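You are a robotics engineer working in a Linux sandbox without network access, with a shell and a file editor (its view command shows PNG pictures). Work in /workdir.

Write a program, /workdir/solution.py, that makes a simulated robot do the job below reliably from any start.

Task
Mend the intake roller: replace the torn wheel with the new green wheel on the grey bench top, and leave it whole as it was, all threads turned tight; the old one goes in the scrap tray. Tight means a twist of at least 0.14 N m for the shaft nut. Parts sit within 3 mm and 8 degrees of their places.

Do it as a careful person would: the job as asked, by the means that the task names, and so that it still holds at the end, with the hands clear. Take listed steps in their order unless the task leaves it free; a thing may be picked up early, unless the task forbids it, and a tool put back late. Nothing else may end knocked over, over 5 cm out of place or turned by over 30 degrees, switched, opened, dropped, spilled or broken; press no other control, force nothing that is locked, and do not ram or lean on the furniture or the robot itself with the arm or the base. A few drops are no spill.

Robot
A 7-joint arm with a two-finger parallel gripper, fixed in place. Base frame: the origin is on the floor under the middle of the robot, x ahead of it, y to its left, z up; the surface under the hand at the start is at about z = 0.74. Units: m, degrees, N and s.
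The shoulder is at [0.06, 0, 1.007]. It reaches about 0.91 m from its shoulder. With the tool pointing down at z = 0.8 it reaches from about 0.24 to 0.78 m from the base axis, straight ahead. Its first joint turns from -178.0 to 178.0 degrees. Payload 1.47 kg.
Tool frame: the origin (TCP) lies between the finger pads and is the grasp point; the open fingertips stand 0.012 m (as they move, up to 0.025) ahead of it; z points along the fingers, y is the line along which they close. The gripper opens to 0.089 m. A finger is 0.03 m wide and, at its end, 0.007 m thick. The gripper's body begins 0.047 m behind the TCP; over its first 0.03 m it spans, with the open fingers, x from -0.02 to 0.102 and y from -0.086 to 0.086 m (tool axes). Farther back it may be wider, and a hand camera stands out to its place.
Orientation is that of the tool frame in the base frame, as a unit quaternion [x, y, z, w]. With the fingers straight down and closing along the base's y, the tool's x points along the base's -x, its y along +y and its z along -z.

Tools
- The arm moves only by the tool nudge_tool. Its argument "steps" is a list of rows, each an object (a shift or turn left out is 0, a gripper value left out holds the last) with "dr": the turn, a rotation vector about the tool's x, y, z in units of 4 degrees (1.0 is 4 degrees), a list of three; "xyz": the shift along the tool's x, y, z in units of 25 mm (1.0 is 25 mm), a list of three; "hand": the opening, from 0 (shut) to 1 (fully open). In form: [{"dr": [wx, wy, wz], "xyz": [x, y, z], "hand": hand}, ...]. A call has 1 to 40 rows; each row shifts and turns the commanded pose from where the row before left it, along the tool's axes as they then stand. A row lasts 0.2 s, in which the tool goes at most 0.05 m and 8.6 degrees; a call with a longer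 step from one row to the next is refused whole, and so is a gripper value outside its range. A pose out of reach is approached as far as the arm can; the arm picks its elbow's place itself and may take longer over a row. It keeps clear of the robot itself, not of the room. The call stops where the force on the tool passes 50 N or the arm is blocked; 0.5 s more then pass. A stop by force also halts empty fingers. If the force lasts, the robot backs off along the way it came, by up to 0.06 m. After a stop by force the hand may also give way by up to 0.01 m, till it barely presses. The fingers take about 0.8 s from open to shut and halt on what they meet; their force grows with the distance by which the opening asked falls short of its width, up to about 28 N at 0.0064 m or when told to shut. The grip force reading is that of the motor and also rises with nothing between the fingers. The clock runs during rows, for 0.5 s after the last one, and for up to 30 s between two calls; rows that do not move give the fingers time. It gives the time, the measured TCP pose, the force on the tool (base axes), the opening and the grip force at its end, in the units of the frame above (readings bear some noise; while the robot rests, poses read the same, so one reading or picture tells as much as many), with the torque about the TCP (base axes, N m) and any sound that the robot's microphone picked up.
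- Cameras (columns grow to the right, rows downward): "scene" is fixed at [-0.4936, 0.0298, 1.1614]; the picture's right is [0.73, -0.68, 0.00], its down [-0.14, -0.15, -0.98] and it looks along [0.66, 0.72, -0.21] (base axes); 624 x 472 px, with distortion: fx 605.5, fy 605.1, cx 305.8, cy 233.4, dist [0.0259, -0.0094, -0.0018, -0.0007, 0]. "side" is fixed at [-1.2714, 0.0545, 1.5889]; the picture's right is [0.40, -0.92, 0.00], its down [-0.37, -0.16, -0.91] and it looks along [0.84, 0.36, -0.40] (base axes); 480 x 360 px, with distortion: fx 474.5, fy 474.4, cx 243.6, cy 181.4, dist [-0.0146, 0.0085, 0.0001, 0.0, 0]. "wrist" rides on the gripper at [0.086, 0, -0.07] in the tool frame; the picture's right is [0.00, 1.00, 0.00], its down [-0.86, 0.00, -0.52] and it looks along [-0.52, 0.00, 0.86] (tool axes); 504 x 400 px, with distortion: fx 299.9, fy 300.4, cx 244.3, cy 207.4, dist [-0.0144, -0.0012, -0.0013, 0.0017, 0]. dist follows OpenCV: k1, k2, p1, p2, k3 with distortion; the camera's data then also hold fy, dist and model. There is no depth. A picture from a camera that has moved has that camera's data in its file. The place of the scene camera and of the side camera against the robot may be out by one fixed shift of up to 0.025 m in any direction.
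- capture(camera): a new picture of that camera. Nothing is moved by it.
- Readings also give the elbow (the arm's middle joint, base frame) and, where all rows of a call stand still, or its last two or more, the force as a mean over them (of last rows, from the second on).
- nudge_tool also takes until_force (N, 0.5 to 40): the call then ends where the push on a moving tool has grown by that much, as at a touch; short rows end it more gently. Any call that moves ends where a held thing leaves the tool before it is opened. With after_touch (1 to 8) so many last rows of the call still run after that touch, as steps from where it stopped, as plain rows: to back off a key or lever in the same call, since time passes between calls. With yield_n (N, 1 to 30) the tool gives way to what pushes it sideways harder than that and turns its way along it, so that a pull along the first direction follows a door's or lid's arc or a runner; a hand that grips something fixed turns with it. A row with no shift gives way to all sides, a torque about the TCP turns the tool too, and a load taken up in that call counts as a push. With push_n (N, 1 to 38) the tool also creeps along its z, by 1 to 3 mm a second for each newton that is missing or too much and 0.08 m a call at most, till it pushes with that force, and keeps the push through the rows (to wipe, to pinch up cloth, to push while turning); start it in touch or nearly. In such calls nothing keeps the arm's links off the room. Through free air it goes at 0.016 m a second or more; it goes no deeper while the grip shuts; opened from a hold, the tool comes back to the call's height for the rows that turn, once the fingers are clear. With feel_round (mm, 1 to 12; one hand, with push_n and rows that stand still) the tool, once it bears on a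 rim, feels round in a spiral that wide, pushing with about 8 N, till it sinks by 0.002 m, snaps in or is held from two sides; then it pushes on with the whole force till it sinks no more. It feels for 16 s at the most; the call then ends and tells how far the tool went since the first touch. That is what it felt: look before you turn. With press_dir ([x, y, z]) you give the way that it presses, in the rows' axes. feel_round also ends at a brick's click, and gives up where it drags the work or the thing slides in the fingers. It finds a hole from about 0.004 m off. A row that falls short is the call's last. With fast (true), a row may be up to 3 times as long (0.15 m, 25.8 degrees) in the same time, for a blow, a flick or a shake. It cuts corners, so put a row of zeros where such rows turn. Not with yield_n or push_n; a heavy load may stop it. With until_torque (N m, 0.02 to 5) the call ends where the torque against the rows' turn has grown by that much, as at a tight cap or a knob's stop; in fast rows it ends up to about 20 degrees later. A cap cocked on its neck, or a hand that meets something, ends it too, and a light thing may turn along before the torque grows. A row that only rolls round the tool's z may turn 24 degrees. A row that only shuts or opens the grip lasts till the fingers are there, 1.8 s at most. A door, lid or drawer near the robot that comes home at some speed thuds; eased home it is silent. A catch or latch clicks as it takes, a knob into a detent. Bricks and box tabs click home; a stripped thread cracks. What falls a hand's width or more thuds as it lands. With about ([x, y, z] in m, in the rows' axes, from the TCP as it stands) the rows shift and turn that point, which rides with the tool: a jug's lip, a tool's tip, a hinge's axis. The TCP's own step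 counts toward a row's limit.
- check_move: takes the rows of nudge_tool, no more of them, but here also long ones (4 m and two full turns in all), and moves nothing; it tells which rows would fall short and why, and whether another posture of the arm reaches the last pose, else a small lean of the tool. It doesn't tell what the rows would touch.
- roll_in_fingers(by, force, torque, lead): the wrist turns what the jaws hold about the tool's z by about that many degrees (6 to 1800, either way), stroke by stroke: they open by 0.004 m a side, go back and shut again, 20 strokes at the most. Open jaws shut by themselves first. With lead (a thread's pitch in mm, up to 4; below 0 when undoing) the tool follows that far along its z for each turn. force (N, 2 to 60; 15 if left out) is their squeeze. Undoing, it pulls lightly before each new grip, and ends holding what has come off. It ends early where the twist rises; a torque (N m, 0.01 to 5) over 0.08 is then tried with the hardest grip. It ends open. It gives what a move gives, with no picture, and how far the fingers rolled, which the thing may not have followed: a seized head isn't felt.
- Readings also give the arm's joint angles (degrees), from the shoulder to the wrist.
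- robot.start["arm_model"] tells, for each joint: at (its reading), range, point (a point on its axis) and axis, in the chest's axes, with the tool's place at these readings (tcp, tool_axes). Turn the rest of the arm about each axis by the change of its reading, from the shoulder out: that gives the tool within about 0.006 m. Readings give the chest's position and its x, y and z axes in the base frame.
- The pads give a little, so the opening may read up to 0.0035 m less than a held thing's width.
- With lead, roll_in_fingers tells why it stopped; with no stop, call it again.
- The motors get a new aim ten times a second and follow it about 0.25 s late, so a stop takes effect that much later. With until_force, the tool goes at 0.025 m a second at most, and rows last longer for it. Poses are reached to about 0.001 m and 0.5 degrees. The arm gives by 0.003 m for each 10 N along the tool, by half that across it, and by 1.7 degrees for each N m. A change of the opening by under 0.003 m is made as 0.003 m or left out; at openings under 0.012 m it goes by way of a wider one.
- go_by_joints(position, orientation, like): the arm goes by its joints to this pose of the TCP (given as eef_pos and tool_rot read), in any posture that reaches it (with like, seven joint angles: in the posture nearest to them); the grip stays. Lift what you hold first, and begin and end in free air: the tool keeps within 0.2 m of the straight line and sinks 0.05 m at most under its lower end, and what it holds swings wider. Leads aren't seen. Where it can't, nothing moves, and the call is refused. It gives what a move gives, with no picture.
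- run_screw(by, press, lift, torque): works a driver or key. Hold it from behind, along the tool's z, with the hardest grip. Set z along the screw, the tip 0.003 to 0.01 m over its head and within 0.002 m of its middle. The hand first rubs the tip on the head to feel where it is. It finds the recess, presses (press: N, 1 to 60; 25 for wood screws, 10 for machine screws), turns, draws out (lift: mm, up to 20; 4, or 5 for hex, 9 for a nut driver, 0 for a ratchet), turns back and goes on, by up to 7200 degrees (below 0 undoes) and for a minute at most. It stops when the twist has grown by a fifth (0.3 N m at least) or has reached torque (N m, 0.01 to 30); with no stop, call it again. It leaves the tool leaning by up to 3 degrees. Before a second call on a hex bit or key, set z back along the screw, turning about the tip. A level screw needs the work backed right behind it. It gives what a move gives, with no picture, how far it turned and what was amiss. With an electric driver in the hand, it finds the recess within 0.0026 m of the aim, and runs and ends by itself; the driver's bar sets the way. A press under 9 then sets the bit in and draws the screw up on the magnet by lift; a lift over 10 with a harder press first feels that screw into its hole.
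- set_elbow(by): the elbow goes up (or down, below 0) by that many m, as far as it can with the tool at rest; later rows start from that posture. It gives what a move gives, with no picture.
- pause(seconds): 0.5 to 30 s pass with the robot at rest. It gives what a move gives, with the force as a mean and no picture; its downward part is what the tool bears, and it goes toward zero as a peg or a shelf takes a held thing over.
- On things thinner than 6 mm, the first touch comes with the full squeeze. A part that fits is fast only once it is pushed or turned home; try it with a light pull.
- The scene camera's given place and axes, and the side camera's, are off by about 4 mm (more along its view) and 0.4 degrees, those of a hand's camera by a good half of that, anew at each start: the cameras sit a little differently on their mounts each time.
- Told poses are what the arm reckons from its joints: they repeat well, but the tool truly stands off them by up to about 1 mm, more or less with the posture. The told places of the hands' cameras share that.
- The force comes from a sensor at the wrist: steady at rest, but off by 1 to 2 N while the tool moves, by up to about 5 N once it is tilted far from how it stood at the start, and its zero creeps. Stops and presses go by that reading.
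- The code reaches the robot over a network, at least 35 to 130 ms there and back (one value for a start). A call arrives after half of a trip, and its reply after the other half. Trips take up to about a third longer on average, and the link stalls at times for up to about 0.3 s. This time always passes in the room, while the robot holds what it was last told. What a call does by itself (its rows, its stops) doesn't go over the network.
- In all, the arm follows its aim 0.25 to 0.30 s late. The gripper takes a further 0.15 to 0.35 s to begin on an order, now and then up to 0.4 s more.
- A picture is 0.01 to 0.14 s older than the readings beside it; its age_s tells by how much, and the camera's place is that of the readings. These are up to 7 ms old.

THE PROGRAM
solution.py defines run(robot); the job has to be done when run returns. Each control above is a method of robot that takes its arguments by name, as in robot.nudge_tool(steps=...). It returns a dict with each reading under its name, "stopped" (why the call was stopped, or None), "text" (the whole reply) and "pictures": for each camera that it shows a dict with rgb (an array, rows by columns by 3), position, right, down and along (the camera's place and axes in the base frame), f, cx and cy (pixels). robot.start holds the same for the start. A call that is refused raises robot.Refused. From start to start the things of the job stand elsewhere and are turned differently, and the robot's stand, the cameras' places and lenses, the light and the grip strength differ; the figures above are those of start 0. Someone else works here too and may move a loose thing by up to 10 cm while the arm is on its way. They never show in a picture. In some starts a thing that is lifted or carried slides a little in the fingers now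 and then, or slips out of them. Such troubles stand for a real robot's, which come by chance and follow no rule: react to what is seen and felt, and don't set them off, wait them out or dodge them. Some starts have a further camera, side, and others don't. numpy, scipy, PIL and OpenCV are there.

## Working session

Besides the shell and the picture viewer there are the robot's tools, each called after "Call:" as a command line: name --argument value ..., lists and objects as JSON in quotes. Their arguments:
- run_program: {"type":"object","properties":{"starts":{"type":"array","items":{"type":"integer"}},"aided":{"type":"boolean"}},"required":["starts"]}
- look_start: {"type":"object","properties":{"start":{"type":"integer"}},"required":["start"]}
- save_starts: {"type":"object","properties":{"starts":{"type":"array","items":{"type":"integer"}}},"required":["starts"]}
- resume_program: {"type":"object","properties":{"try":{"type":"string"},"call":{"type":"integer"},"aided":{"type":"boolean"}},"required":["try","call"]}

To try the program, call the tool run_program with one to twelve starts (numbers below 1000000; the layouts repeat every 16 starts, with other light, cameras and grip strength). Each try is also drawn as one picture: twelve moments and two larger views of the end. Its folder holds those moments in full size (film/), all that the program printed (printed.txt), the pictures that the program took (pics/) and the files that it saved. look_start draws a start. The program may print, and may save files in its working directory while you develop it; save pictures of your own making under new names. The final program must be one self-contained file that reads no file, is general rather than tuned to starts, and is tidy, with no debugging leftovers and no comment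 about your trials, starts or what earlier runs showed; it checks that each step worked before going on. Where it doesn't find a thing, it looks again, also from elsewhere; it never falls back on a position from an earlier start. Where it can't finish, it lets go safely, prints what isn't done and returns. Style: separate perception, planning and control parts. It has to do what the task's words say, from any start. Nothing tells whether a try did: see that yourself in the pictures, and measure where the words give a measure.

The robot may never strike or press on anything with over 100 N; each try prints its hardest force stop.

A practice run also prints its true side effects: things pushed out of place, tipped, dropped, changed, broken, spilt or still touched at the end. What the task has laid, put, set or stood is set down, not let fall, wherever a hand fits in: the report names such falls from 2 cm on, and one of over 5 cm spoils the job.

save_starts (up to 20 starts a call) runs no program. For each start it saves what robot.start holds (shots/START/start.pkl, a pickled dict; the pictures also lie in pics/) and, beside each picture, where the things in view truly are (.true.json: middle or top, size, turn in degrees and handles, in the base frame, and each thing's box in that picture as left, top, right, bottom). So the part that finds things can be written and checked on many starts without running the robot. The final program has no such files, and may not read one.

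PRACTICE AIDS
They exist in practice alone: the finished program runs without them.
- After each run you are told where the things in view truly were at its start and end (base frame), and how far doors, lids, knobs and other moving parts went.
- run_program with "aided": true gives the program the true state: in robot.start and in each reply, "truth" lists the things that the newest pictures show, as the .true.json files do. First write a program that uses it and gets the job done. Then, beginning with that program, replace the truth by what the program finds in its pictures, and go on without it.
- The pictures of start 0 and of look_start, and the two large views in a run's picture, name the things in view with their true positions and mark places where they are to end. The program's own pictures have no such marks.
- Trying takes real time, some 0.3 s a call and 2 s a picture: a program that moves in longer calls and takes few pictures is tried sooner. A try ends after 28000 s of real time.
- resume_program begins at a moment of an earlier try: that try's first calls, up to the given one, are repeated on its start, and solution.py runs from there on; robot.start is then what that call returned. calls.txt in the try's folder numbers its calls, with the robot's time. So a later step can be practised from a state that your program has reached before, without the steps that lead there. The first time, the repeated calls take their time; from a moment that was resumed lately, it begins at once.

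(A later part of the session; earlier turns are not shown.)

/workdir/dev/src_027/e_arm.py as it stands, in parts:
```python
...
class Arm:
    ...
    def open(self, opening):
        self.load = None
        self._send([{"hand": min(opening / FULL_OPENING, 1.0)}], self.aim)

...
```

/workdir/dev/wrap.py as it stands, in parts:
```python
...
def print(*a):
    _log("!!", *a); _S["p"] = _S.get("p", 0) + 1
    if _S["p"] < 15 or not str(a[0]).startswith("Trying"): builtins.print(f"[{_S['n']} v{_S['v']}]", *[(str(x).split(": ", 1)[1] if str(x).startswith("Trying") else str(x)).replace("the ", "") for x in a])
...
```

View /workdir/runs/027_start200170/film.png

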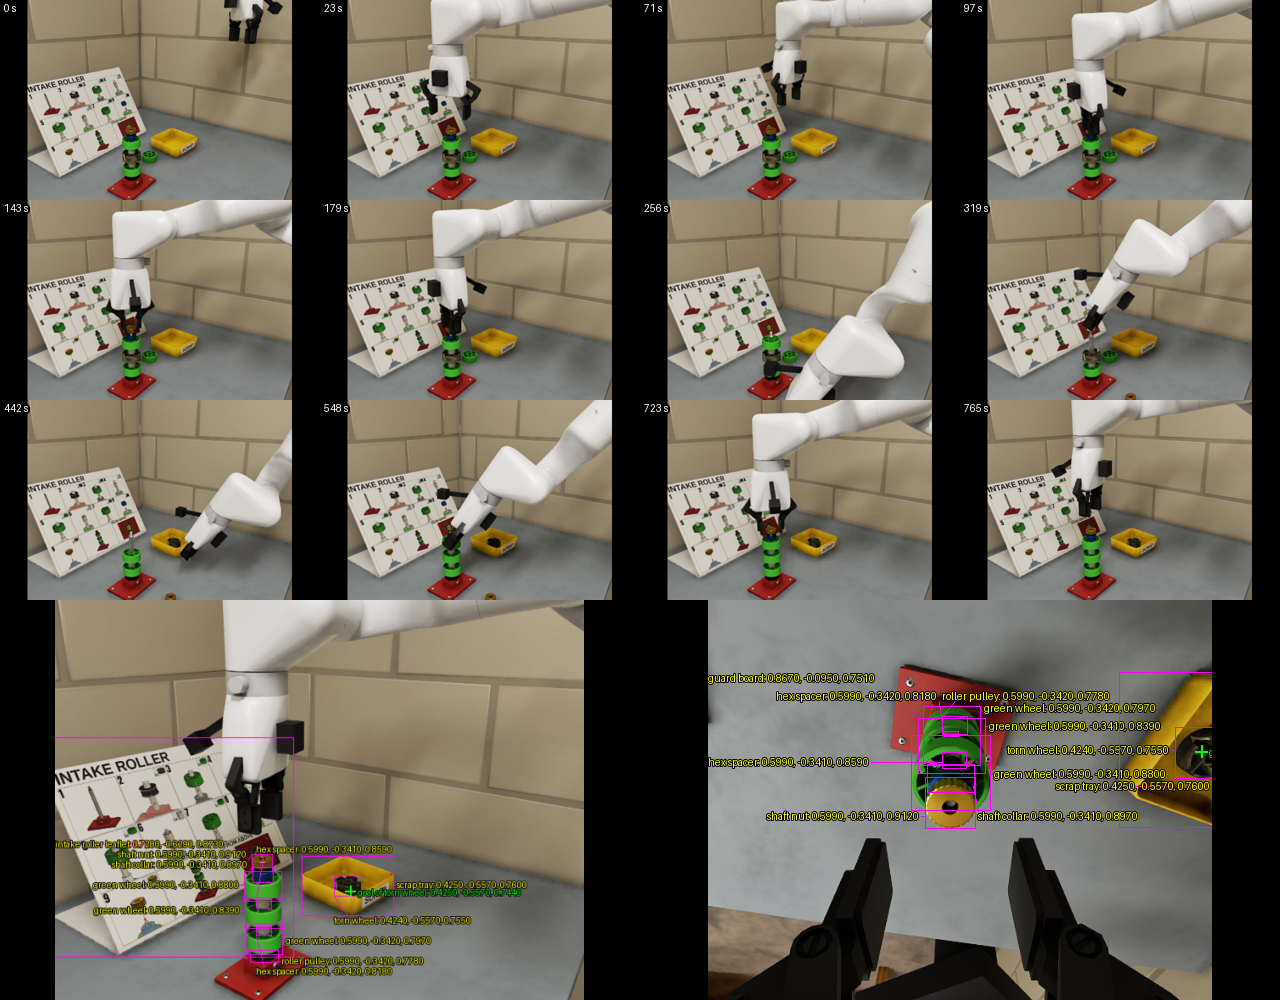

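View /workdir/runs/027_start200187/film.png

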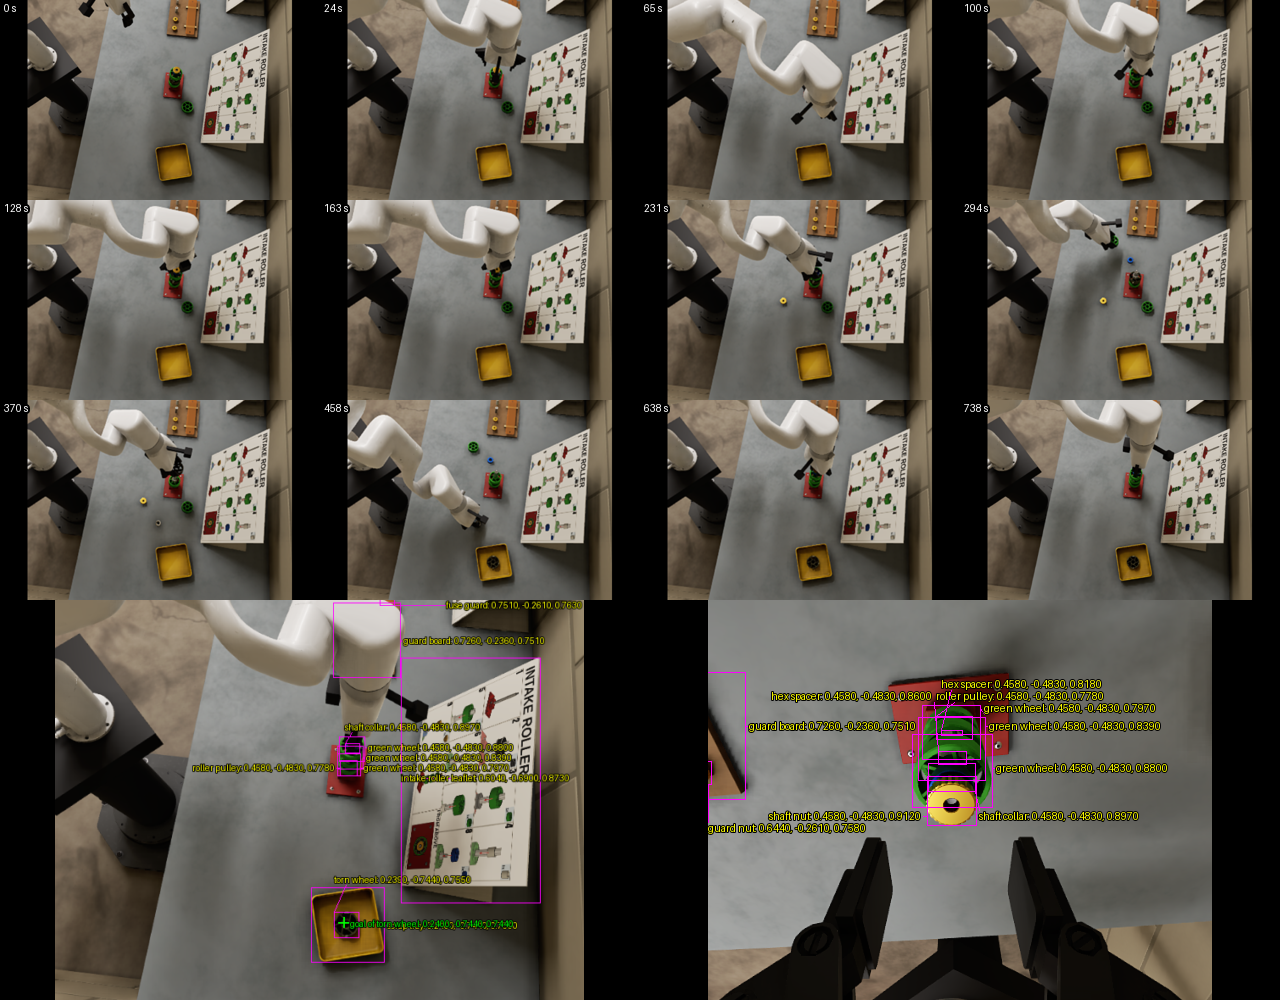

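Call:
run_program --starts '[300012,300029,300046,300063,300076,300093,300110,300127,300138,300155,300166,300183]'

```text
start 300012: the program ran to its end; ended at 708 s after 393 calls; force stops 0; side effects: none; picture: runs/028_start300012/film.png
truly, at the start (base frame, m): roller pulley middle [0.412, 0.529, 0.778], turned -45.0 degrees; green wheel middle [0.412, 0.529, 0.797], turned -45.0 degrees; hex spacer middle [0.412, 0.529, 0.818], turned -45.0 degrees; green wheel middle [0.512, 0.441, 0.751], turned -66.0 degrees; hex spacer middle [0.412, 0.529, 0.86], turned -45.0 degrees; green wheel middle [0.412, 0.529, 0.88], turned -45.0 degrees; shaft collar middle [0.412, 0.529, 0.897], turned -45.0 degrees; shaft nut middle [0.412, 0.529, 0.912], turned -45.0 degrees; torn wheel middle [0.412, 0.529, 0.839], turned -45.0 degrees; scrap tray top [0.607, 0.269, 0.744], turned -73.0 degrees
truly, at the end (base frame, m): roller pulley middle [0.412, 0.529, 0.778], turned -45.0 degrees; green wheel middle [0.412, 0.529, 0.797], turned -45.0 degrees; hex spacer middle [0.412, 0.529, 0.818], turned -45.0 degrees; green wheel middle [0.412, 0.529, 0.839], turned -45.0 degrees; hex spacer middle [0.412, 0.529, 0.86], turned -45.0 degrees; green wheel middle [0.412, 0.528, 0.88], turned -44.0 degrees; shaft collar middle [0.412, 0.529, 0.897], turned -46.0 degrees; shaft nut middle [0.412, 0.529, 0.912], turned 44.0 degrees; torn wheel middle [0.607, 0.269, 0.755], turned -85.0 degrees; scrap tray top [0.607, 0.27, 0.744], turned -73.0 degrees; intake roller leaflet middle [0.538, 0.677, 0.873], turned -42.0 degrees; guard nut middle [0.19, 0.715, 0.758], turned -45.0 degrees; scrap tray middle [0.607, 0.27, 0.76], turned -73.0 degrees;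 guard nut middle [0.155, 0.751, 0.758], turned -45.0 degrees; fuse guard middle [0.191, 0.822, 0.763], turned -45.0 degrees; guard board middle [0.165, 0.797, 0.751], turned -45.0 degrees
The roller is mended.

start 300029: the program ran to its end; ended at 721 s after 417 calls; force stops 0; side effects: none; picture: runs/028_start300029/film.png
truly, at the start (base frame, m): roller pulley middle [0.387, -0.553, 0.778], turned -135.0 degrees; green wheel middle [0.387, -0.553, 0.797], turned -135.0 degrees; hex spacer middle [0.387, -0.553, 0.818], turned -135.0 degrees; green wheel middle [0.395, -0.707, 0.751], turned 88.0 degrees; hex spacer middle [0.387, -0.553, 0.86], turned -135.0 degrees; green wheel middle [0.387, -0.553, 0.88], turned -135.0 degrees; shaft collar middle [0.387, -0.553, 0.897], turned -135.0 degrees; shaft nut middle [0.387, -0.553, 0.912], turned -135.0 degrees; torn wheel middle [0.387, -0.553, 0.839], turned -135.0 degrees; scrap tray top [0.147, -0.718, 0.744], turned -117.0 degrees
truly, at the end (base frame, m): roller pulley middle [0.387, -0.553, 0.778], turned -135.0 degrees; green wheel middle [0.387, -0.553, 0.797], turned -135.0 degrees; hex spacer middle [0.387, -0.553, 0.818], turned -135.0 degrees; green wheel middle [0.387, -0.554, 0.839], turned 106.0 degrees; hex spacer middle [0.387, -0.554, 0.859], turned -135.0 degrees; green wheel middle [0.387, -0.554, 0.88], turned -135.0 degrees; shaft collar middle [0.387, -0.553, 0.897], turned -135.0 degrees; shaft nut middle [0.387, -0.553, 0.912], turned -45.0 degrees; torn wheel middle [0.147, -0.718, 0.755], turned 166.0 degrees; intake roller leaflet middle [0.558, -0.833, 0.873], turned -139.0 degrees; guard nut middle [0.574, -0.331, 0.758], turned -135.0 degrees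; scrap tray middle [0.147, -0.719, 0.76], turned -118.0 degrees; guard nut middle [0.609, -0.296, 0.758], turned -135.0 degrees; fuse guard middle [0.681, -0.332, 0.763], turned -135.0 degrees; guard board middle [0.655, -0.307, 0.751], turned -135.0 degrees; white standoff middle [0.644, -0.261, 0.768], turned -135.0 degrees
Trying to put on the collar: the collar is no longer as it was.
The roller is mended.

start 300046: the program ran to its end; ended at 752 s after 430 calls; force stops 0; side effects: none; picture: runs/028_start300046/film.png
truly, at the start (base frame, m): roller pulley middle [0.528, -0.412, 0.778], turned -135.0 degrees; green wheel middle [0.528, -0.412, 0.797], turned -135.0 degrees; hex spacer middle [0.528, -0.412, 0.818], turned -135.0 degrees; green wheel middle [0.383, -0.546, 0.751], turned -144.0 degrees; hex spacer middle [0.528, -0.412, 0.86], turned -135.0 degrees; green wheel middle [0.528, -0.412, 0.88], turned -135.0 degrees; shaft collar middle [0.528, -0.412, 0.897], turned -135.0 degrees; shaft nut middle [0.528, -0.412, 0.912], turned -135.0 degrees; torn wheel middle [0.528, -0.412, 0.839], turned -135.0 degrees; scrap tray top [0.353, -0.706, 0.744], turned -147.0 degrees
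truly, at the end (base frame, m): roller pulley middle [0.528, -0.412, 0.778], turned -135.0 degrees; green wheel middle [0.528, -0.412, 0.797], turned -135.0 degrees; hex spacer middle [0.528, -0.412, 0.818], turned -135.0 degrees; green wheel middle [0.528, -0.412, 0.839], turned -135.0 degrees; hex spacer middle [0.528, -0.412, 0.86], turned -135.0 degrees; green wheel middle [0.528, -0.412, 0.88], turned -135.0 degrees; shaft collar middle [0.528, -0.412, 0.897], turned -134.0 degrees; shaft nut middle [0.528, -0.412, 0.912], turned -41.0 degrees; torn wheel middle [0.353, -0.707, 0.755], turned -151.0 degrees; intake roller leaflet middle [0.778, -0.627, 0.873], turned -135.0 degrees; guard nut middle [0.715, -0.19, 0.758], turned -135.0 degrees; guard nut middle [0.751, -0.155, 0.758], turned -135.0 degrees; scrap tray middle [0.354, -0.706, 0.76], turned -147.0 degrees; fuse guard middle [0.822, -0.191, 0.763], turned -135.0 degrees; guard board middle [0.797, -0.165, 0.751], turned -135.0 degrees; white standoff middle [0.786, -0.119, 0.768], turned -135.0 degrees
Trying to put on the collar: the fingers did not close on the collar.
The roller is mended.

start 300063: the program ran to its end; ended at 742 s after 392 calls; force stops 0; side effects: none; picture: runs/028_start300063/film.png
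truly, at the start (base frame, m): roller pulley middle [0.599, -0.341, 0.778], turned -135.0 degrees; green wheel middle [0.599, -0.341, 0.797], turned -135.0 degrees; hex spacer middle [0.599, -0.341, 0.818], turned -135.0 degrees; green wheel middle [0.713, -0.384, 0.751], turned -149.0 degrees; hex spacer middle [0.599, -0.341, 0.86], turned -135.0 degrees; green wheel middle [0.599, -0.341, 0.88], turned -135.0 degrees; shaft collar middle [0.599, -0.341, 0.897], turned -135.0 degrees; shaft nut middle [0.599, -0.341, 0.912], turned -135.0 degrees; torn wheel middle [0.599, -0.341, 0.839], turned -135.0 degrees; scrap tray top [0.426, -0.435, 0.744], turned -166.0 degrees; scrap tray middle [0.426, -0.435, 0.76], turned -166.0 degrees
truly, at the end (base frame, m): roller pulley middle [0.599, -0.341, 0.778], turned -134.0 degrees; green wheel middle [0.599, -0.341, 0.797], turned -134.0 degrees; hex spacer middle [0.599, -0.341, 0.818], turned -134.0 degrees; green wheel middle [0.599, -0.341, 0.839], turned -134.0 degrees; hex spacer middle [0.599, -0.341, 0.859], turned -137.0 degrees; green wheel middle [0.599, -0.341, 0.88], turned -137.0 degrees; shaft collar middle [0.599, -0.341, 0.897], turned -135.0 degrees; shaft nut middle [0.599, -0.341, 0.912], turned -46.0 degrees; torn wheel middle [0.425, -0.435, 0.755], turned -178.0 degrees; scrap tray top [0.426, -0.435, 0.744], turned -166.0 degrees; scrap tray middle [0.426, -0.435, 0.76], turned -166.0 degrees; intake roller leaflet middle [0.795, -0.582, 0.873], turned -135.0 degrees; guard nut middle [0.786, -0.119, 0.758], turned -135.0 degrees; guard nut middle [0.821, -0.084, 0.758], turned -135.0 degrees; fuse guard middle [0.893, -0.12, 0.763], turned -135.0 degrees; guard board middle [0.867, -0.095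, 0.751], turned -135.0 degrees
The roller is mended.

start 300076: the program ran to its end; ended at 754 s after 425 calls; force stops 0; side effects: none; picture: runs/028_start300076/film.png
truly, at the start (base frame, m): roller pulley middle [0.412, 0.529, 0.778], turned -45.0 degrees; green wheel middle [0.412, 0.529, 0.797], turned -45.0 degrees; hex spacer middle [0.412, 0.529, 0.818], turned -45.0 degrees; green wheel middle [0.512, 0.441, 0.751], turned -66.0 degrees; hex spacer middle [0.412, 0.529, 0.86], turned -45.0 degrees; green wheel middle [0.412, 0.529, 0.88], turned -45.0 degrees; shaft collar middle [0.412, 0.529, 0.897], turned -45.0 degrees; shaft nut middle [0.412, 0.529, 0.912], turned -45.0 degrees; torn wheel middle [0.412, 0.529, 0.839], turned -45.0 degrees; scrap tray top [0.607, 0.269, 0.744], turned -73.0 degrees
truly, at the end (base frame, m): roller pulley middle [0.412, 0.529, 0.778], turned -45.0 degrees; green wheel middle [0.412, 0.529, 0.797], turned -45.0 degrees; hex spacer middle [0.412, 0.529, 0.818], turned -45.0 degrees; green wheel middle [0.412, 0.528, 0.839], turned -45.0 degrees; hex spacer middle [0.412, 0.528, 0.859], turned -46.0 degrees; green wheel middle [0.412, 0.529, 0.88], turned -45.0 degrees; shaft collar middle [0.412, 0.528, 0.897], turned -45.0 degrees; shaft nut middle [0.412, 0.529, 0.912], turned 41.0 degrees; torn wheel middle [0.606, 0.269, 0.755], turned -85.0 degrees; scrap tray top [0.607, 0.27, 0.744], turned -73.0 degrees; intake roller leaflet middle [0.538, 0.677, 0.873], turned -42.0 degrees; guard nut middle [0.19, 0.715, 0.758], turned -45.0 degrees; scrap tray middle [0.607, 0.27, 0.76], turned -73.0 degrees; guard nut middle [0.155, 0.751, 0.758], turned -45.0 degrees; fuse guard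 middle [0.191, 0.822, 0.763], turned -45.0 degrees; guard board middle [0.165, 0.797, 0.751], turned -45.0 degrees
Trying to screw the nut on tight: the fingers did not close on the nut.
The roller is mended.

start 300093: the program ran to its end; ended at 748 s after 430 calls; force stops 0; side effects: none; picture: runs/028_start300093/film.png
truly, at the start (base frame, m): roller pulley middle [0.387, -0.553, 0.778], turned -135.0 degrees; green wheel middle [0.387, -0.553, 0.797], turned -135.0 degrees; hex spacer middle [0.387, -0.553, 0.818], turned -135.0 degrees; green wheel middle [0.395, -0.707, 0.751], turned 88.0 degrees; hex spacer middle [0.387, -0.553, 0.86], turned -135.0 degrees; green wheel middle [0.387, -0.553, 0.88], turned -135.0 degrees; shaft collar middle [0.387, -0.553, 0.897], turned -135.0 degrees; shaft nut middle [0.387, -0.553, 0.912], turned -135.0 degrees; torn wheel middle [0.387, -0.553, 0.839], turned -135.0 degrees; scrap tray top [0.147, -0.718, 0.744], turned -117.0 degrees
truly, at the end (base frame, m): roller pulley middle [0.387, -0.554, 0.778], turned -135.0 degrees; green wheel middle [0.387, -0.554, 0.797], turned -135.0 degrees; hex spacer middle [0.387, -0.554, 0.818], turned -135.0 degrees; green wheel middle [0.387, -0.553, 0.839], turned 105.0 degrees; hex spacer middle [0.387, -0.553, 0.859], turned -134.0 degrees; green wheel middle [0.387, -0.553, 0.88], turned -135.0 degrees; shaft collar middle [0.387, -0.553, 0.897], turned -134.0 degrees; shaft nut middle [0.387, -0.553, 0.912], turned -43.0 degrees; torn wheel middle [0.147, -0.718, 0.755], turned 146.0 degrees; intake roller leaflet middle [0.558, -0.833, 0.873], turned -139.0 degrees; guard nut middle [0.574, -0.331, 0.758], turned -135.0 degrees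; scrap tray middle [0.147, -0.719, 0.76], turned -117.0 degrees; guard nut middle [0.609, -0.296, 0.758], turned -135.0 degrees; fuse guard middle [0.681, -0.332, 0.763], turned -135.0 degrees; guard board middle [0.655, -0.307, 0.751], turned -135.0 degrees; white standoff middle [0.644, -0.261, 0.768], turned -135.0 degrees
Trying to lay the torn wheel in the scrap tray: the part has left the fingers.
The roller is mended.

start 300110: the program ran to its end; ended at 764 s after 426 calls; force stops 0; side effects: none; picture: runs/028_start300110/film.png
truly, at the start (base frame, m): roller pulley middle [0.528, -0.412, 0.778], turned -135.0 degrees; green wheel middle [0.528, -0.412, 0.797], turned -135.0 degrees; hex spacer middle [0.528, -0.412, 0.818], turned -135.0 degrees; green wheel middle [0.383, -0.546, 0.751], turned -144.0 degrees; hex spacer middle [0.528, -0.412, 0.86], turned -135.0 degrees; green wheel middle [0.528, -0.412, 0.88], turned -135.0 degrees; shaft collar middle [0.528, -0.412, 0.897], turned -135.0 degrees; shaft nut middle [0.528, -0.412, 0.912], turned -135.0 degrees; torn wheel middle [0.528, -0.412, 0.839], turned -135.0 degrees; scrap tray top [0.353, -0.706, 0.744], turned -147.0 degrees
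truly, at the end (base frame, m): roller pulley middle [0.529, -0.412, 0.778], turned -135.0 degrees; green wheel middle [0.529, -0.412, 0.797], turned -135.0 degrees; hex spacer middle [0.529, -0.412, 0.818], turned -135.0 degrees; green wheel middle [0.529, -0.412, 0.839], turned -135.0 degrees; hex spacer middle [0.529, -0.412, 0.859], turned -136.0 degrees; green wheel middle [0.529, -0.412, 0.88], turned -135.0 degrees; shaft collar middle [0.528, -0.412, 0.897], turned -135.0 degrees; shaft nut middle [0.528, -0.412, 0.912], turned -43.0 degrees; torn wheel middle [0.352, -0.705, 0.755], turned -153.0 degrees; intake roller leaflet middle [0.778, -0.627, 0.873], turned -135.0 degrees; guard nut middle [0.715, -0.19, 0.758], turned -135.0 degrees; guard nut middle [0.751, -0.155, 0.758], turned -135.0 degrees; scrap tray middle [0.353, -0.706, 0.76], turned -147.0 degrees; fuse guard middle [0.822, -0.191, 0.763], turned -135.0 degrees; guard board middle [0.797, -0.165, 0.751], turned -135.0 degrees; white standoff middle [0.786, -0.119, 0.768], turned -135.0 degrees
Trying to put on the new wheel: the fingers did not close on the new wheel.
The roller is mended.

start 300127: the program ran to its end; ended at 715 s after 416 calls; force stops 0; side effects: none; picture: runs/028_start300127/film.png
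truly, at the start (base frame, m): roller pulley middle [0.599, -0.341, 0.778], turned -135.0 degrees; green wheel middle [0.599, -0.341, 0.797], turned -135.0 degrees; hex spacer middle [0.599, -0.341, 0.818], turned -135.0 degrees; green wheel middle [0.713, -0.384, 0.751], turned -149.0 degrees; hex spacer middle [0.599, -0.341, 0.86], turned -135.0 degrees; green wheel middle [0.599, -0.341, 0.88], turned -135.0 degrees; shaft collar middle [0.599, -0.341, 0.897], turned -135.0 degrees; shaft nut middle [0.599, -0.341, 0.912], turned -135.0 degrees; torn wheel middle [0.599, -0.341, 0.839], turned -135.0 degrees; scrap tray top [0.426, -0.435, 0.744], turned -166.0 degrees
truly, at the end (base frame, m): roller pulley middle [0.599, -0.341, 0.778], turned -135.0 degrees; green wheel middle [0.599, -0.341, 0.797], turned -135.0 degrees; hex spacer middle [0.599, -0.341, 0.818], turned -135.0 degrees; green wheel middle [0.599, -0.341, 0.839], turned -135.0 degrees; hex spacer middle [0.599, -0.342, 0.859], turned -135.0 degrees; green wheel middle [0.599, -0.341, 0.88], turned -135.0 degrees; shaft collar middle [0.599, -0.341, 0.897], turned -135.0 degrees; shaft nut middle [0.599, -0.341, 0.912], turned -43.0 degrees; torn wheel middle [0.425, -0.435, 0.755], turned -177.0 degrees; scrap tray top [0.426, -0.435, 0.744], turned -166.0 degrees; scrap tray middle [0.426, -0.435, 0.76], turned -166.0 degrees; intake roller leaflet middle [0.795, -0.582, 0.873], turned -135.0 degrees; guard nut middle [0.786, -0.119, 0.758], turned -135.0 degrees; guard nut middle [0.821, -0.084, 0.758], turned -135.0 degrees; fuse guard middle [0.893, -0.12, 0.763], turned -135.0 degrees; guard board middle [0.867, -0.095, 0.751], turned -135.0 degrees
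Trying to screw the nut on tight: the nut is no longer as it was.
The roller is mended.

start 300138: the program ran to its end; ended at 745 s after 399 calls; force stops 0; side effects: none; picture: runs/028_start300138/film.png
truly, at the start (base frame, m): roller pulley middle [0.599, -0.341, 0.778], turned -135.0 degrees; green wheel middle [0.599, -0.341, 0.797], turned -135.0 degrees; hex spacer middle [0.599, -0.341, 0.818], turned -135.0 degrees; green wheel middle [0.529, -0.479, 0.751], turned -18.0 degrees; hex spacer middle [0.599, -0.341, 0.86], turned -135.0 degrees; green wheel middle [0.599, -0.341, 0.88], turned -135.0 degrees; shaft collar middle [0.599, -0.341, 0.897], turned -135.0 degrees; shaft nut middle [0.599, -0.341, 0.912], turned -135.0 degrees; torn wheel middle [0.599, -0.341, 0.839], turned -135.0 degrees; scrap tray top [0.425, -0.556, 0.744], turned -143.0 degrees
truly, at the end (base frame, m): roller pulley middle [0.599, -0.341, 0.778], turned -135.0 degrees; green wheel middle [0.599, -0.341, 0.797], turned -135.0 degrees; hex spacer middle [0.599, -0.341, 0.818], turned -135.0 degrees; green wheel middle [0.599, -0.341, 0.839], turned 45.0 degrees; hex spacer middle [0.599, -0.341, 0.86], turned -135.0 degrees; green wheel middle [0.599, -0.341, 0.88], turned -134.0 degrees; shaft collar middle [0.599, -0.341, 0.897], turned -135.0 degrees; shaft nut middle [0.599, -0.341, 0.912], turned -46.0 degrees; torn wheel middle [0.426, -0.557, 0.755], turned -154.0 degrees; scrap tray top [0.425, -0.556, 0.744], turned -143.0 degrees; intake roller leaflet middle [0.728, -0.629, 0.873], turned -136.0 degrees; scrap tray middle [0.425, -0.556, 0.76], turned -143.0 degrees; guard nut middle [0.786, -0.119, 0.758], turned -135.0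 degrees; guard nut middle [0.821, -0.084, 0.758], turned -135.0 degrees; fuse guard middle [0.893, -0.12, 0.763], turned -135.0 degrees; guard board middle [0.867, -0.095, 0.751], turned -135.0 degrees
The roller is mended.

start 300155: the program ran to its end; ended at 722 s after 412 calls; force stops 0; side effects: none; picture: runs/028_start300155/film.png
truly, at the start (base frame, m): roller pulley middle [0.458, -0.483, 0.778], turned -135.0 degrees; green wheel middle [0.458, -0.483, 0.797], turned -135.0 degrees; hex spacer middle [0.458, -0.483, 0.818], turned -135.0 degrees; green wheel middle [0.438, -0.602, 0.751], turned 124.0 degrees; hex spacer middle [0.458, -0.483, 0.86], turned -135.0 degrees; green wheel middle [0.458, -0.483, 0.88], turned -135.0 degrees; shaft collar middle [0.458, -0.483, 0.897], turned -135.0 degrees; shaft nut middle [0.458, -0.483, 0.912], turned -135.0 degrees; torn wheel middle [0.458, -0.483, 0.839], turned -135.0 degrees; scrap tray top [0.24, -0.744, 0.744], turned -120.0 degrees
truly, at the end (base frame, m): roller pulley middle [0.458, -0.483, 0.778], turned -135.0 degrees; green wheel middle [0.458, -0.483, 0.797], turned -135.0 degrees; hex spacer middle [0.458, -0.483, 0.818], turned -135.0 degrees; green wheel middle [0.458, -0.483, 0.839], turned 105.0 degrees; hex spacer middle [0.458, -0.483, 0.859], turned -137.0 degrees; green wheel middle [0.458, -0.483, 0.88], turned -135.0 degrees; shaft collar middle [0.458, -0.482, 0.897], turned -136.0 degrees; shaft nut middle [0.458, -0.483, 0.912], turned -44.0 degrees; torn wheel middle [0.24, -0.743, 0.755], turned -114.0 degrees; intake roller leaflet middle [0.604, -0.69, 0.873], turned -139.0 degrees; guard nut middle [0.644, -0.261, 0.758], turned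 -135.0 degrees; guard nut middle [0.68, -0.225, 0.758], turned -135.0 degrees; scrap tray middle [0.24, -0.744, 0.76], turned -120.0 degrees; fuse guard middle [0.751, -0.261, 0.763], turned -135.0 degrees; guard board middle [0.726, -0.236, 0.751], turned -135.0 degrees; white standoff middle [0.715, -0.19, 0.768], turned -135.0 degrees
The roller is mended.

start 300166: the program ran to its end; ended at 880 s after 463 calls; force stops 0; side effects: none; picture: runs/028_start300166/film.png
truly, at the start (base frame, m): roller pulley middle [0.387, -0.483, 0.778], turned -135.0 degrees; green wheel middle [0.387, -0.483, 0.797], turned -135.0 degrees; hex spacer middle [0.387, -0.483, 0.818], turned -135.0 degrees; green wheel middle [0.347, -0.618, 0.751], turned 27.0 degrees; hex spacer middle [0.387, -0.483, 0.86], turned -135.0 degrees; green wheel middle [0.387, -0.483, 0.88], turned -135.0 degrees; shaft collar middle [0.387, -0.483, 0.897], turned -135.0 degrees; shaft nut middle [0.387, -0.483, 0.912], turned -135.0 degrees; torn wheel middle [0.387, -0.483, 0.839], turned -135.0 degrees; guard nut middle [0.574, -0.261, 0.758], turned -135.0 degrees; guard nut middle [0.609, -0.225, 0.758], turned -135.0 degrees
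truly, at the end (base frame, m): roller pulley middle [0.387, -0.483, 0.778], turned -135.0 degrees; green wheel middle [0.387, -0.483, 0.797], turned -135.0 degrees; hex spacer middle [0.387, -0.483, 0.818], turned -135.0 degrees; green wheel middle [0.387, -0.483, 0.839], turned 45.0 degrees; hex spacer middle [0.387, -0.483, 0.859], turned -136.0 degrees; green wheel middle [0.387, -0.483, 0.88], turned -135.0 degrees; shaft collar middle [0.387, -0.483, 0.897], turned -135.0 degrees; shaft nut middle [0.387, -0.483, 0.912], turned -37.0 degrees; torn wheel middle [0.211, -0.73, 0.755], turned -119.0 degrees; intake roller leaflet middle [0.654, -0.612, 0.873], turned -135.0 degrees; guard nut middle [0.574, -0.261, 0.758], turned -135.0 degrees; scrap tray middle [0.21, -0.73, 0.76], turned -126.0 degrees; guard nut middle [0.609, -0.225, 0.758], turned -135.0 degrees; fuse guard middle [0.681, -0.261, 0.763], turned -135.0 degrees; guard board middle [0.655, -0.236, 0.751], turned -135.0 degrees; white standoff middle [0.644, -0.19, 0.768], turned -135.0 degrees
Trying to take off the upper spacer: the part has left the fingers.
Trying to put on the new wheel: the new wheel is no longer as it was.
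Trying to put on the top wheel: the part has left the fingers.
The roller is mended.

start 300183: the program ran to its end; ended at 708 s after 398 calls; force stops 0; side effects: none; picture: runs/028_start300183/film.png
truly, at the start (base frame, m): roller pulley middle [0.665, 0.183, 0.778], turned -90.0 degrees; green wheel middle [0.665, 0.183, 0.797], turned -90.0 degrees; hex spacer middle [0.665, 0.183, 0.818], turned -90.0 degrees; green wheel middle [0.767, 0.14, 0.751], turned 34.0 degrees; hex spacer middle [0.665, 0.183, 0.86], turned -90.0 degrees; green wheel middle [0.665, 0.183, 0.88], turned -90.0 degrees; shaft collar middle [0.665, 0.183, 0.897], turned -90.0 degrees; shaft nut middle [0.665, 0.183, 0.912], turned -90.0 degrees; torn wheel middle [0.665, 0.183, 0.839], turned -90.0 degrees; scrap tray top [0.65, -0.129, 0.744], turned -57.0 degrees
truly, at the end (base frame, m): roller pulley middle [0.665, 0.183, 0.778], turned -90.0 degrees; green wheel middle [0.665, 0.183, 0.797], turned -90.0 degrees; hex spacer middle [0.665, 0.183, 0.818], turned -90.0 degrees; green wheel middle [0.665, 0.183, 0.839], turned -30.0 degrees; hex spacer middle [0.665, 0.183, 0.859], turned -89.0 degrees; green wheel middle [0.665, 0.183, 0.88], turned -90.0 degrees; shaft collar middle [0.665, 0.183, 0.897], turned -90.0 degrees; shaft nut middle [0.665, 0.183, 0.912], turned 5.0 degrees; torn wheel middle [0.65, -0.129, 0.755], turned -74.0 degrees; scrap tray top [0.65, -0.129, 0.744], turned -57.0 degrees; intake roller leaflet middle [0.962, 0.233, 0.873], turned -94.0 degrees; guard nut middle [0.64, 0.472, 0.758], turned -90.0 degrees; scrap tray middle [0.65, -0.129, 0.76], turned -57.0 degrees; guard nut middle [0.64, 0.522, 0.758],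 turned -90.0 degrees; fuse guard middle [0.716, 0.547, 0.763], turned -90.0 degrees; guard board middle [0.68, 0.547, 0.751], turned -90.0 degrees
The roller is mended.
```

```bash
cd /workdir && ls runs/028_start300093 runs/028_start300093/pics | head -30; head -c 900 runs/028_start300093/calls.txt; echo; tail -25 runs/028_start300093/calls.txt | cut -c1-220; cat runs/028_start300093/printed.txt
```

```text
runs/028_start300093:
calls.txt
film
film.png
pics
printed.txt
solution.py

runs/028_start300093/pics:
000_scene.json
000_scene.png
000_side.json
000_side.png
000_wrist.json
000_wrist.png
003_wrist.json
003_wrist.png
007_wrist.json
007_wrist.png
011_wrist.json
011_wrist.png
015_wrist.json
015_wrist.png
019_wrist.json
019_wrist.png
023_wrist.json
023_wrist.png
028_wrist.json
028_wrist.png
032_wrist.json
1 2.9 s go_by_joints
2 4.0 s pause
3 4.0 s capture
4 7.3 s nudge_tool
5 8.3 s pause
6 8.3 s capture
7 12.5 s nudge_tool
8 13.6 s pause
9 13.6 s capture
10 17.6 s nudge_tool
11 18.6 s pause
12 18.6 s capture
13 22.6 s nudge_tool
14 23.6 s pause
15 23.7 s capture
16 29.2 s nudge_tool
17 30.2 s pause
18 30.3 s capture
19 33.1 s nudge_tool
20 34.0 s set_elbow
21 35.0 s pause
22 35.1 s capture
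23 38.0 s nudge_tool
24 38.9 s set_elbow
25 40.0 s pause
26 40.0 s capture
27 49.2 s nudge_tool
28 50.2 s pause
29 50.3 s capture
30 57.4 s nudge_tool
31 60.3 s nudge_tool
32 61.1 s set_elbow
33 62.2 s pause
34 62.2 s capture
35 64.0 s nudge_tool
36 68.5 s nudge_tool
37 70.9 s nudge_tool
38 71.7 s nudge_tool
39 73.1 s nudge_tool
40 76.3 s nudge_tool
41 77.5 s nudge_tool
42 80.7 s nudge_tool
43 81.4 s nudge_tool
44 82.2 s nudge_tool
45 83.4 s nudge_tool
46 86.6 s nudge_tool
47 87.8 s nudge_tool
48 91.0 s
406 722.0 s nudge_tool
407 723.1 s pause
408 723.9 s go_by_joints
409 725.1 s nudge_tool
410 726.3 s nudge_tool
411 727.0 s nudge_tool
412 728.2 s nudge_tool
413 729.2 s nudge_tool
414 730.2 s nudge_tool
415 731.2 s nudge_tool
416 732.2 s nudge_tool
417 733.4 s nudge_tool
418 735.2 s nudge_tool
419 737.8 s nudge_tool
420 738.7 s set_elbow
421 739.8 s pause
422 739.8 s capture
423 741.0 s nudge_tool
424 741.9 s set_elbow
425 743.0 s pause
426 743.0 s capture
427 744.7 s nudge_tool
428 747.3 s nudge_tool
429 748.4 s pause
430 748.4 s capture
Trying to lay the torn wheel in the scrap tray: the part has left the fingers.
The roller is mended.
```

View /workdir/runs/028_start300093/film.png

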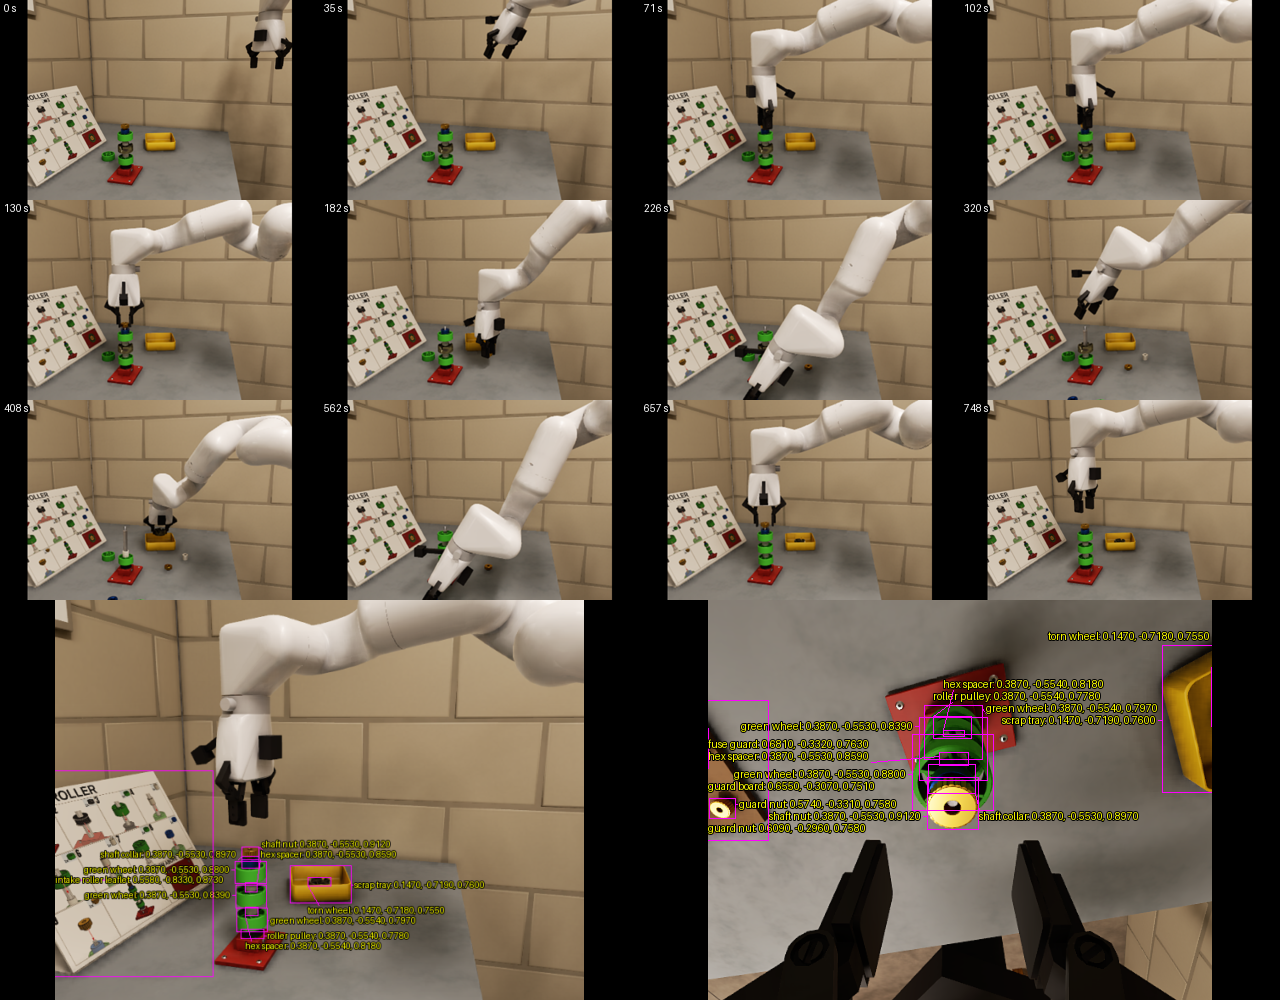

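```bash
cd /workdir && cat > dev/m2.py <<'E'
import glob,json,sys,os
from PIL import Image,ImageDraw
def sheet(run,lo,hi,out):
    fs=[f for f in sorted(glob.glob(f'runs/{run}/pics/*_wrist.png'))]
    fs=fs[lo:hi]
    W,H=252,200; n=6
    im=Image.new('RGB',(W*n,H*((len(fs)+n-1)//n)))
    for k,f in enumerate(fs):
        t=Image.open(f).resize((W,H)); ImageDraw.Draw(t).text((3,3),os.path.basename(f)[:3],fill=(255,255,0)); im.paste(t,(W*(k%n),H*(k//n)))
    im.save(out)
for r in ('028_start300110','028_start300076','028_start300046','027_start200051'):
    print(r,len(glob.glob(f'runs/{r}/pics/*_wrist.png')))
sheet('028_start300110',22,28,'dev/s1.png'); sheet('028_start300076',-10,-4,'dev/s2.png'); sheet('028_start300046',-13,-7,'dev/s3.png'); sheet('027_start200051',-13,-7,'dev/s4.png')
ims=[Image.open(f'dev/s{k}.png') for k in (1,2,3,4)]
o=Image.new('RGB',(1512,800))
for k,i in enumerate(ims): o.paste(i,(0,200*k))
o.save('dev/s_all.png')
E
python dev/m2.py
```

```text
028_start300110 48
028_start300076 48
028_start300046 48
027_start200051 47
```

View /workdir/dev/s_all.png

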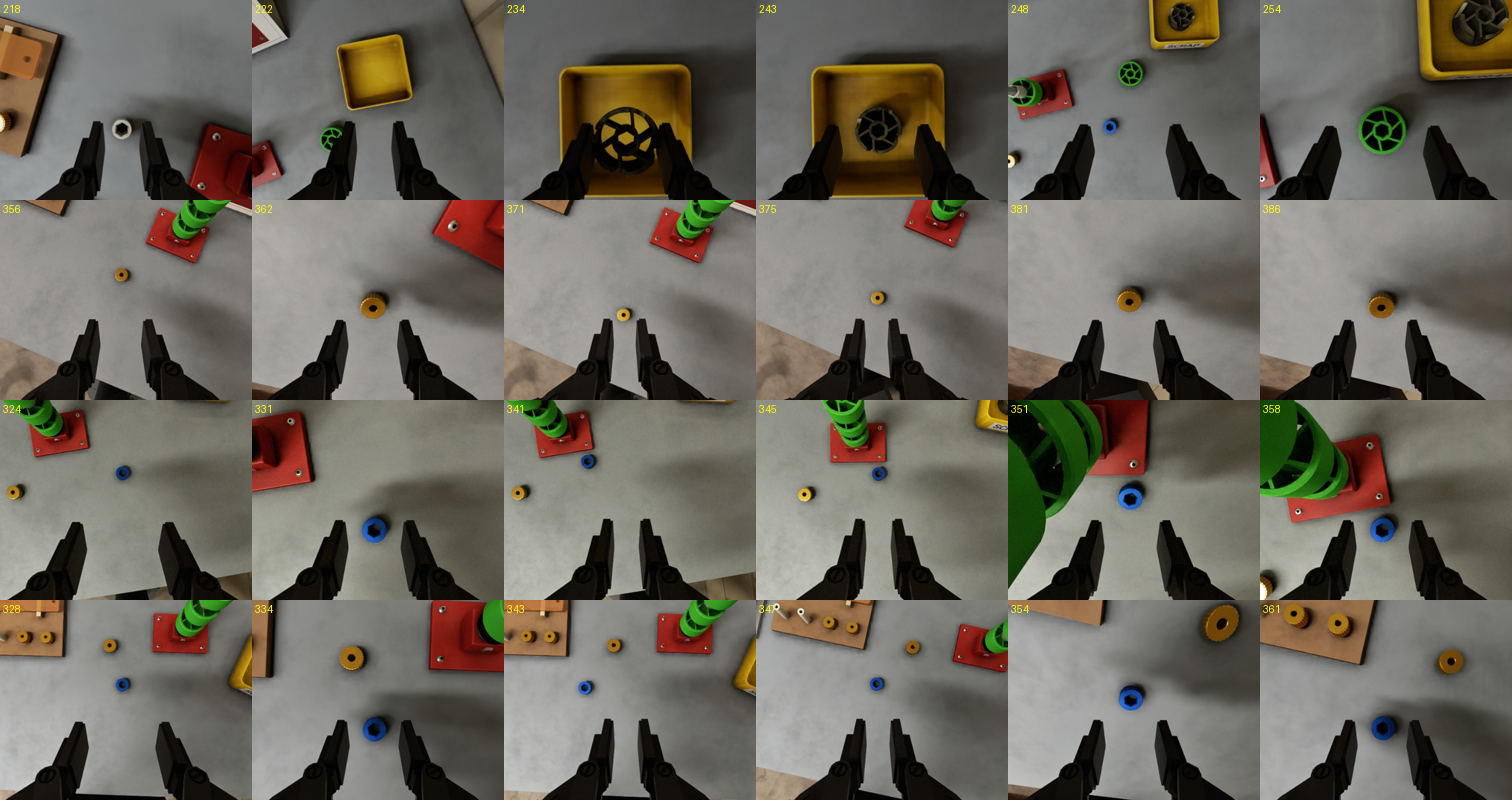

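```bash
cd /workdir && python - <<'E'
exec(open('dev/m2.py').read().split("for r in")[0])
sheet('028_start300110',26,32,'dev/s5.png')
E
tail -32 runs/026_start65/log.txt | cut -c1-230 | head -22; diff <(sed -n '/def tighten/,/return False/p' runs/026_start65/solution.py) <(sed -n '/def tighten/,/return False/p' solution.py) && echo same-tighten; cmp solution.py runs/028_start300093/solution.py && echo solution-is-the-tried-one; tail -12 solution.py
```

```text
   #460 t815.9 nudge n2 [ 529.1 -412.1  935.5] [26.5  0.1] F [-0.3, -0.1, 0.5] Tz 0.17 op 28.1 27.5  
   #461 t816.9 nudge n2 [ 529.1 -412.1  935.5] [24.4  0.1] F [-0.5, -0.1, 0.4] Tz 0.17 op 28.1 27.8  
   #462 t817.9 nudge n2 [ 529.1 -412.1  935.5] [22.7  0.2] F [-0.4, 0.0, 0.4] Tz 0.19 op 28.1 27.6  
   #463 t818.9 nudge n2 [ 529.2 -412.1  935.5] [20.6  0. ] F [-0.3, -0.2, 0.3] Tz 0.2 op 28.1 27.8  
   #464 t819.9 nudge n2 [ 529.2 -412.2  935.4] [18.6  0. ] F [-0.3, -0.3, 0.6] Tz 0.18 op 28.1 27.9  
   #465 t820.9 nudge n2 [ 529.2 -412.2  935.4] [16.5  0.1] F [-0.3, 0.0, 0.5] Tz 0.2 op 28.1 28.4  
   #466 t821.9 nudge n2 [ 529.2 -412.2  935.4] [14.5  0.1] F [-0.1, 0.2, 0.5] Tz 0.19 op 28.1 27.0  
   #467 t822.9 nudge n2 [ 529.1 -412.2  935.4] [12.6  0. ] F [-0.3, 0.2, 0.5] Tz 0.25 op 27.6 27.8  
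   #468 t823.9 nudge n2 [ 529.2 -412.2  935.4] [10.6  0.1] F [-0.3, 0.0, 0.5] Tz 0.24 op 27.6 28.2  
   #469 t824.9 nudge n2 [ 529.2 -412.3  935.4] [8.7 0.1] F [-0.4, -0.4, 0.4] Tz 0.26 op 28.1 27.1  
< tighten True
   #470 t826.1 nudge n1 [ 529.2 -412.3  935.4] [8.2 0.1] F [-0.1, 0.1, 0.4] Tz -0.03 op 36.0 0.1  
   #471 t827.9 nudge n6 [ 528.8 -412.4  984.8] [8.2 0.1] F [-0.1, 0.1, 0.5] Tz -0.01 op 36.0 0.1  
> scrap middle wheel
> find tray
   #472 t830.5 nudge n10 [ 277.1 -532.7  970. ] [-0.2 30.9] F [-1.0, 0.5, 0.3] Tz 0.03 op 36.0 0.1  
   #473 t831.4 set_e n0 [ 277.  -533.   970.1] [-0.2 30.8] F [-0.8, 0.7, 0.4] Tz 0.01 op 36.0 0.1  {'out of reach, approached as far as the arm can': 'row 1'}
  VIEW v51
  rest TRAY mid [ 314.8 -626.4  761.3] yaw 76 tilt 0 s0.63 TRUE scrap tray d [-0.2 -0.4  1.3] dyaw 0.6 tilt 0
> find middle wheel
   #476 t833.7 nudge n1 [ 277.3 -531.8  969.9] [-0.2 30.9] F [-0.7, 0.7, 0.5] Tz 0.01 op 36.0 0.0  
   #477 t834.8 set_e n0 [ 277.3 -531.8  969.9] [-0.2 30.8] F [-0.8, 0.6, 0.4] Tz 0.02 op 36.0 0.1  {'out of reach, approached as far as the arm can': 'row 1'}
same-tighten
solution-is-the-tried-one
            spent += getattr(setback, "weight", 1)
    return False


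def run(robot):
    mender = Mender(robot)
    for description, action in mender.steps():
        if not persist(description, action, mender, 24):
            print(f"Not done: {description}, and all that follows it.")
            persist("let go", mender.let_go, mender, 2)
            return
    print("The roller is mended.")
```

View /workdir/dev/s5.png

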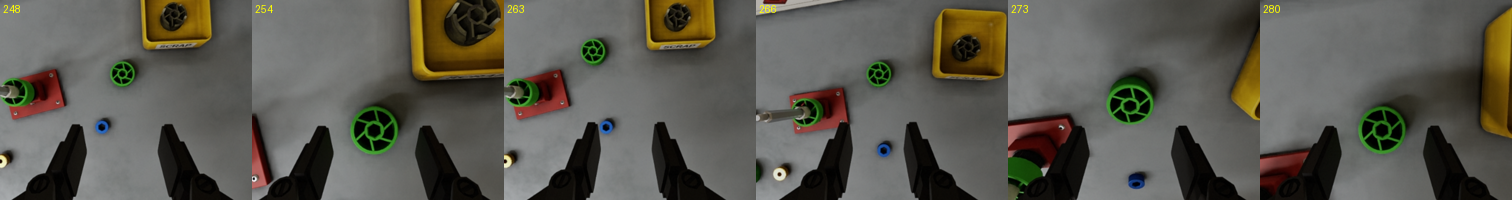

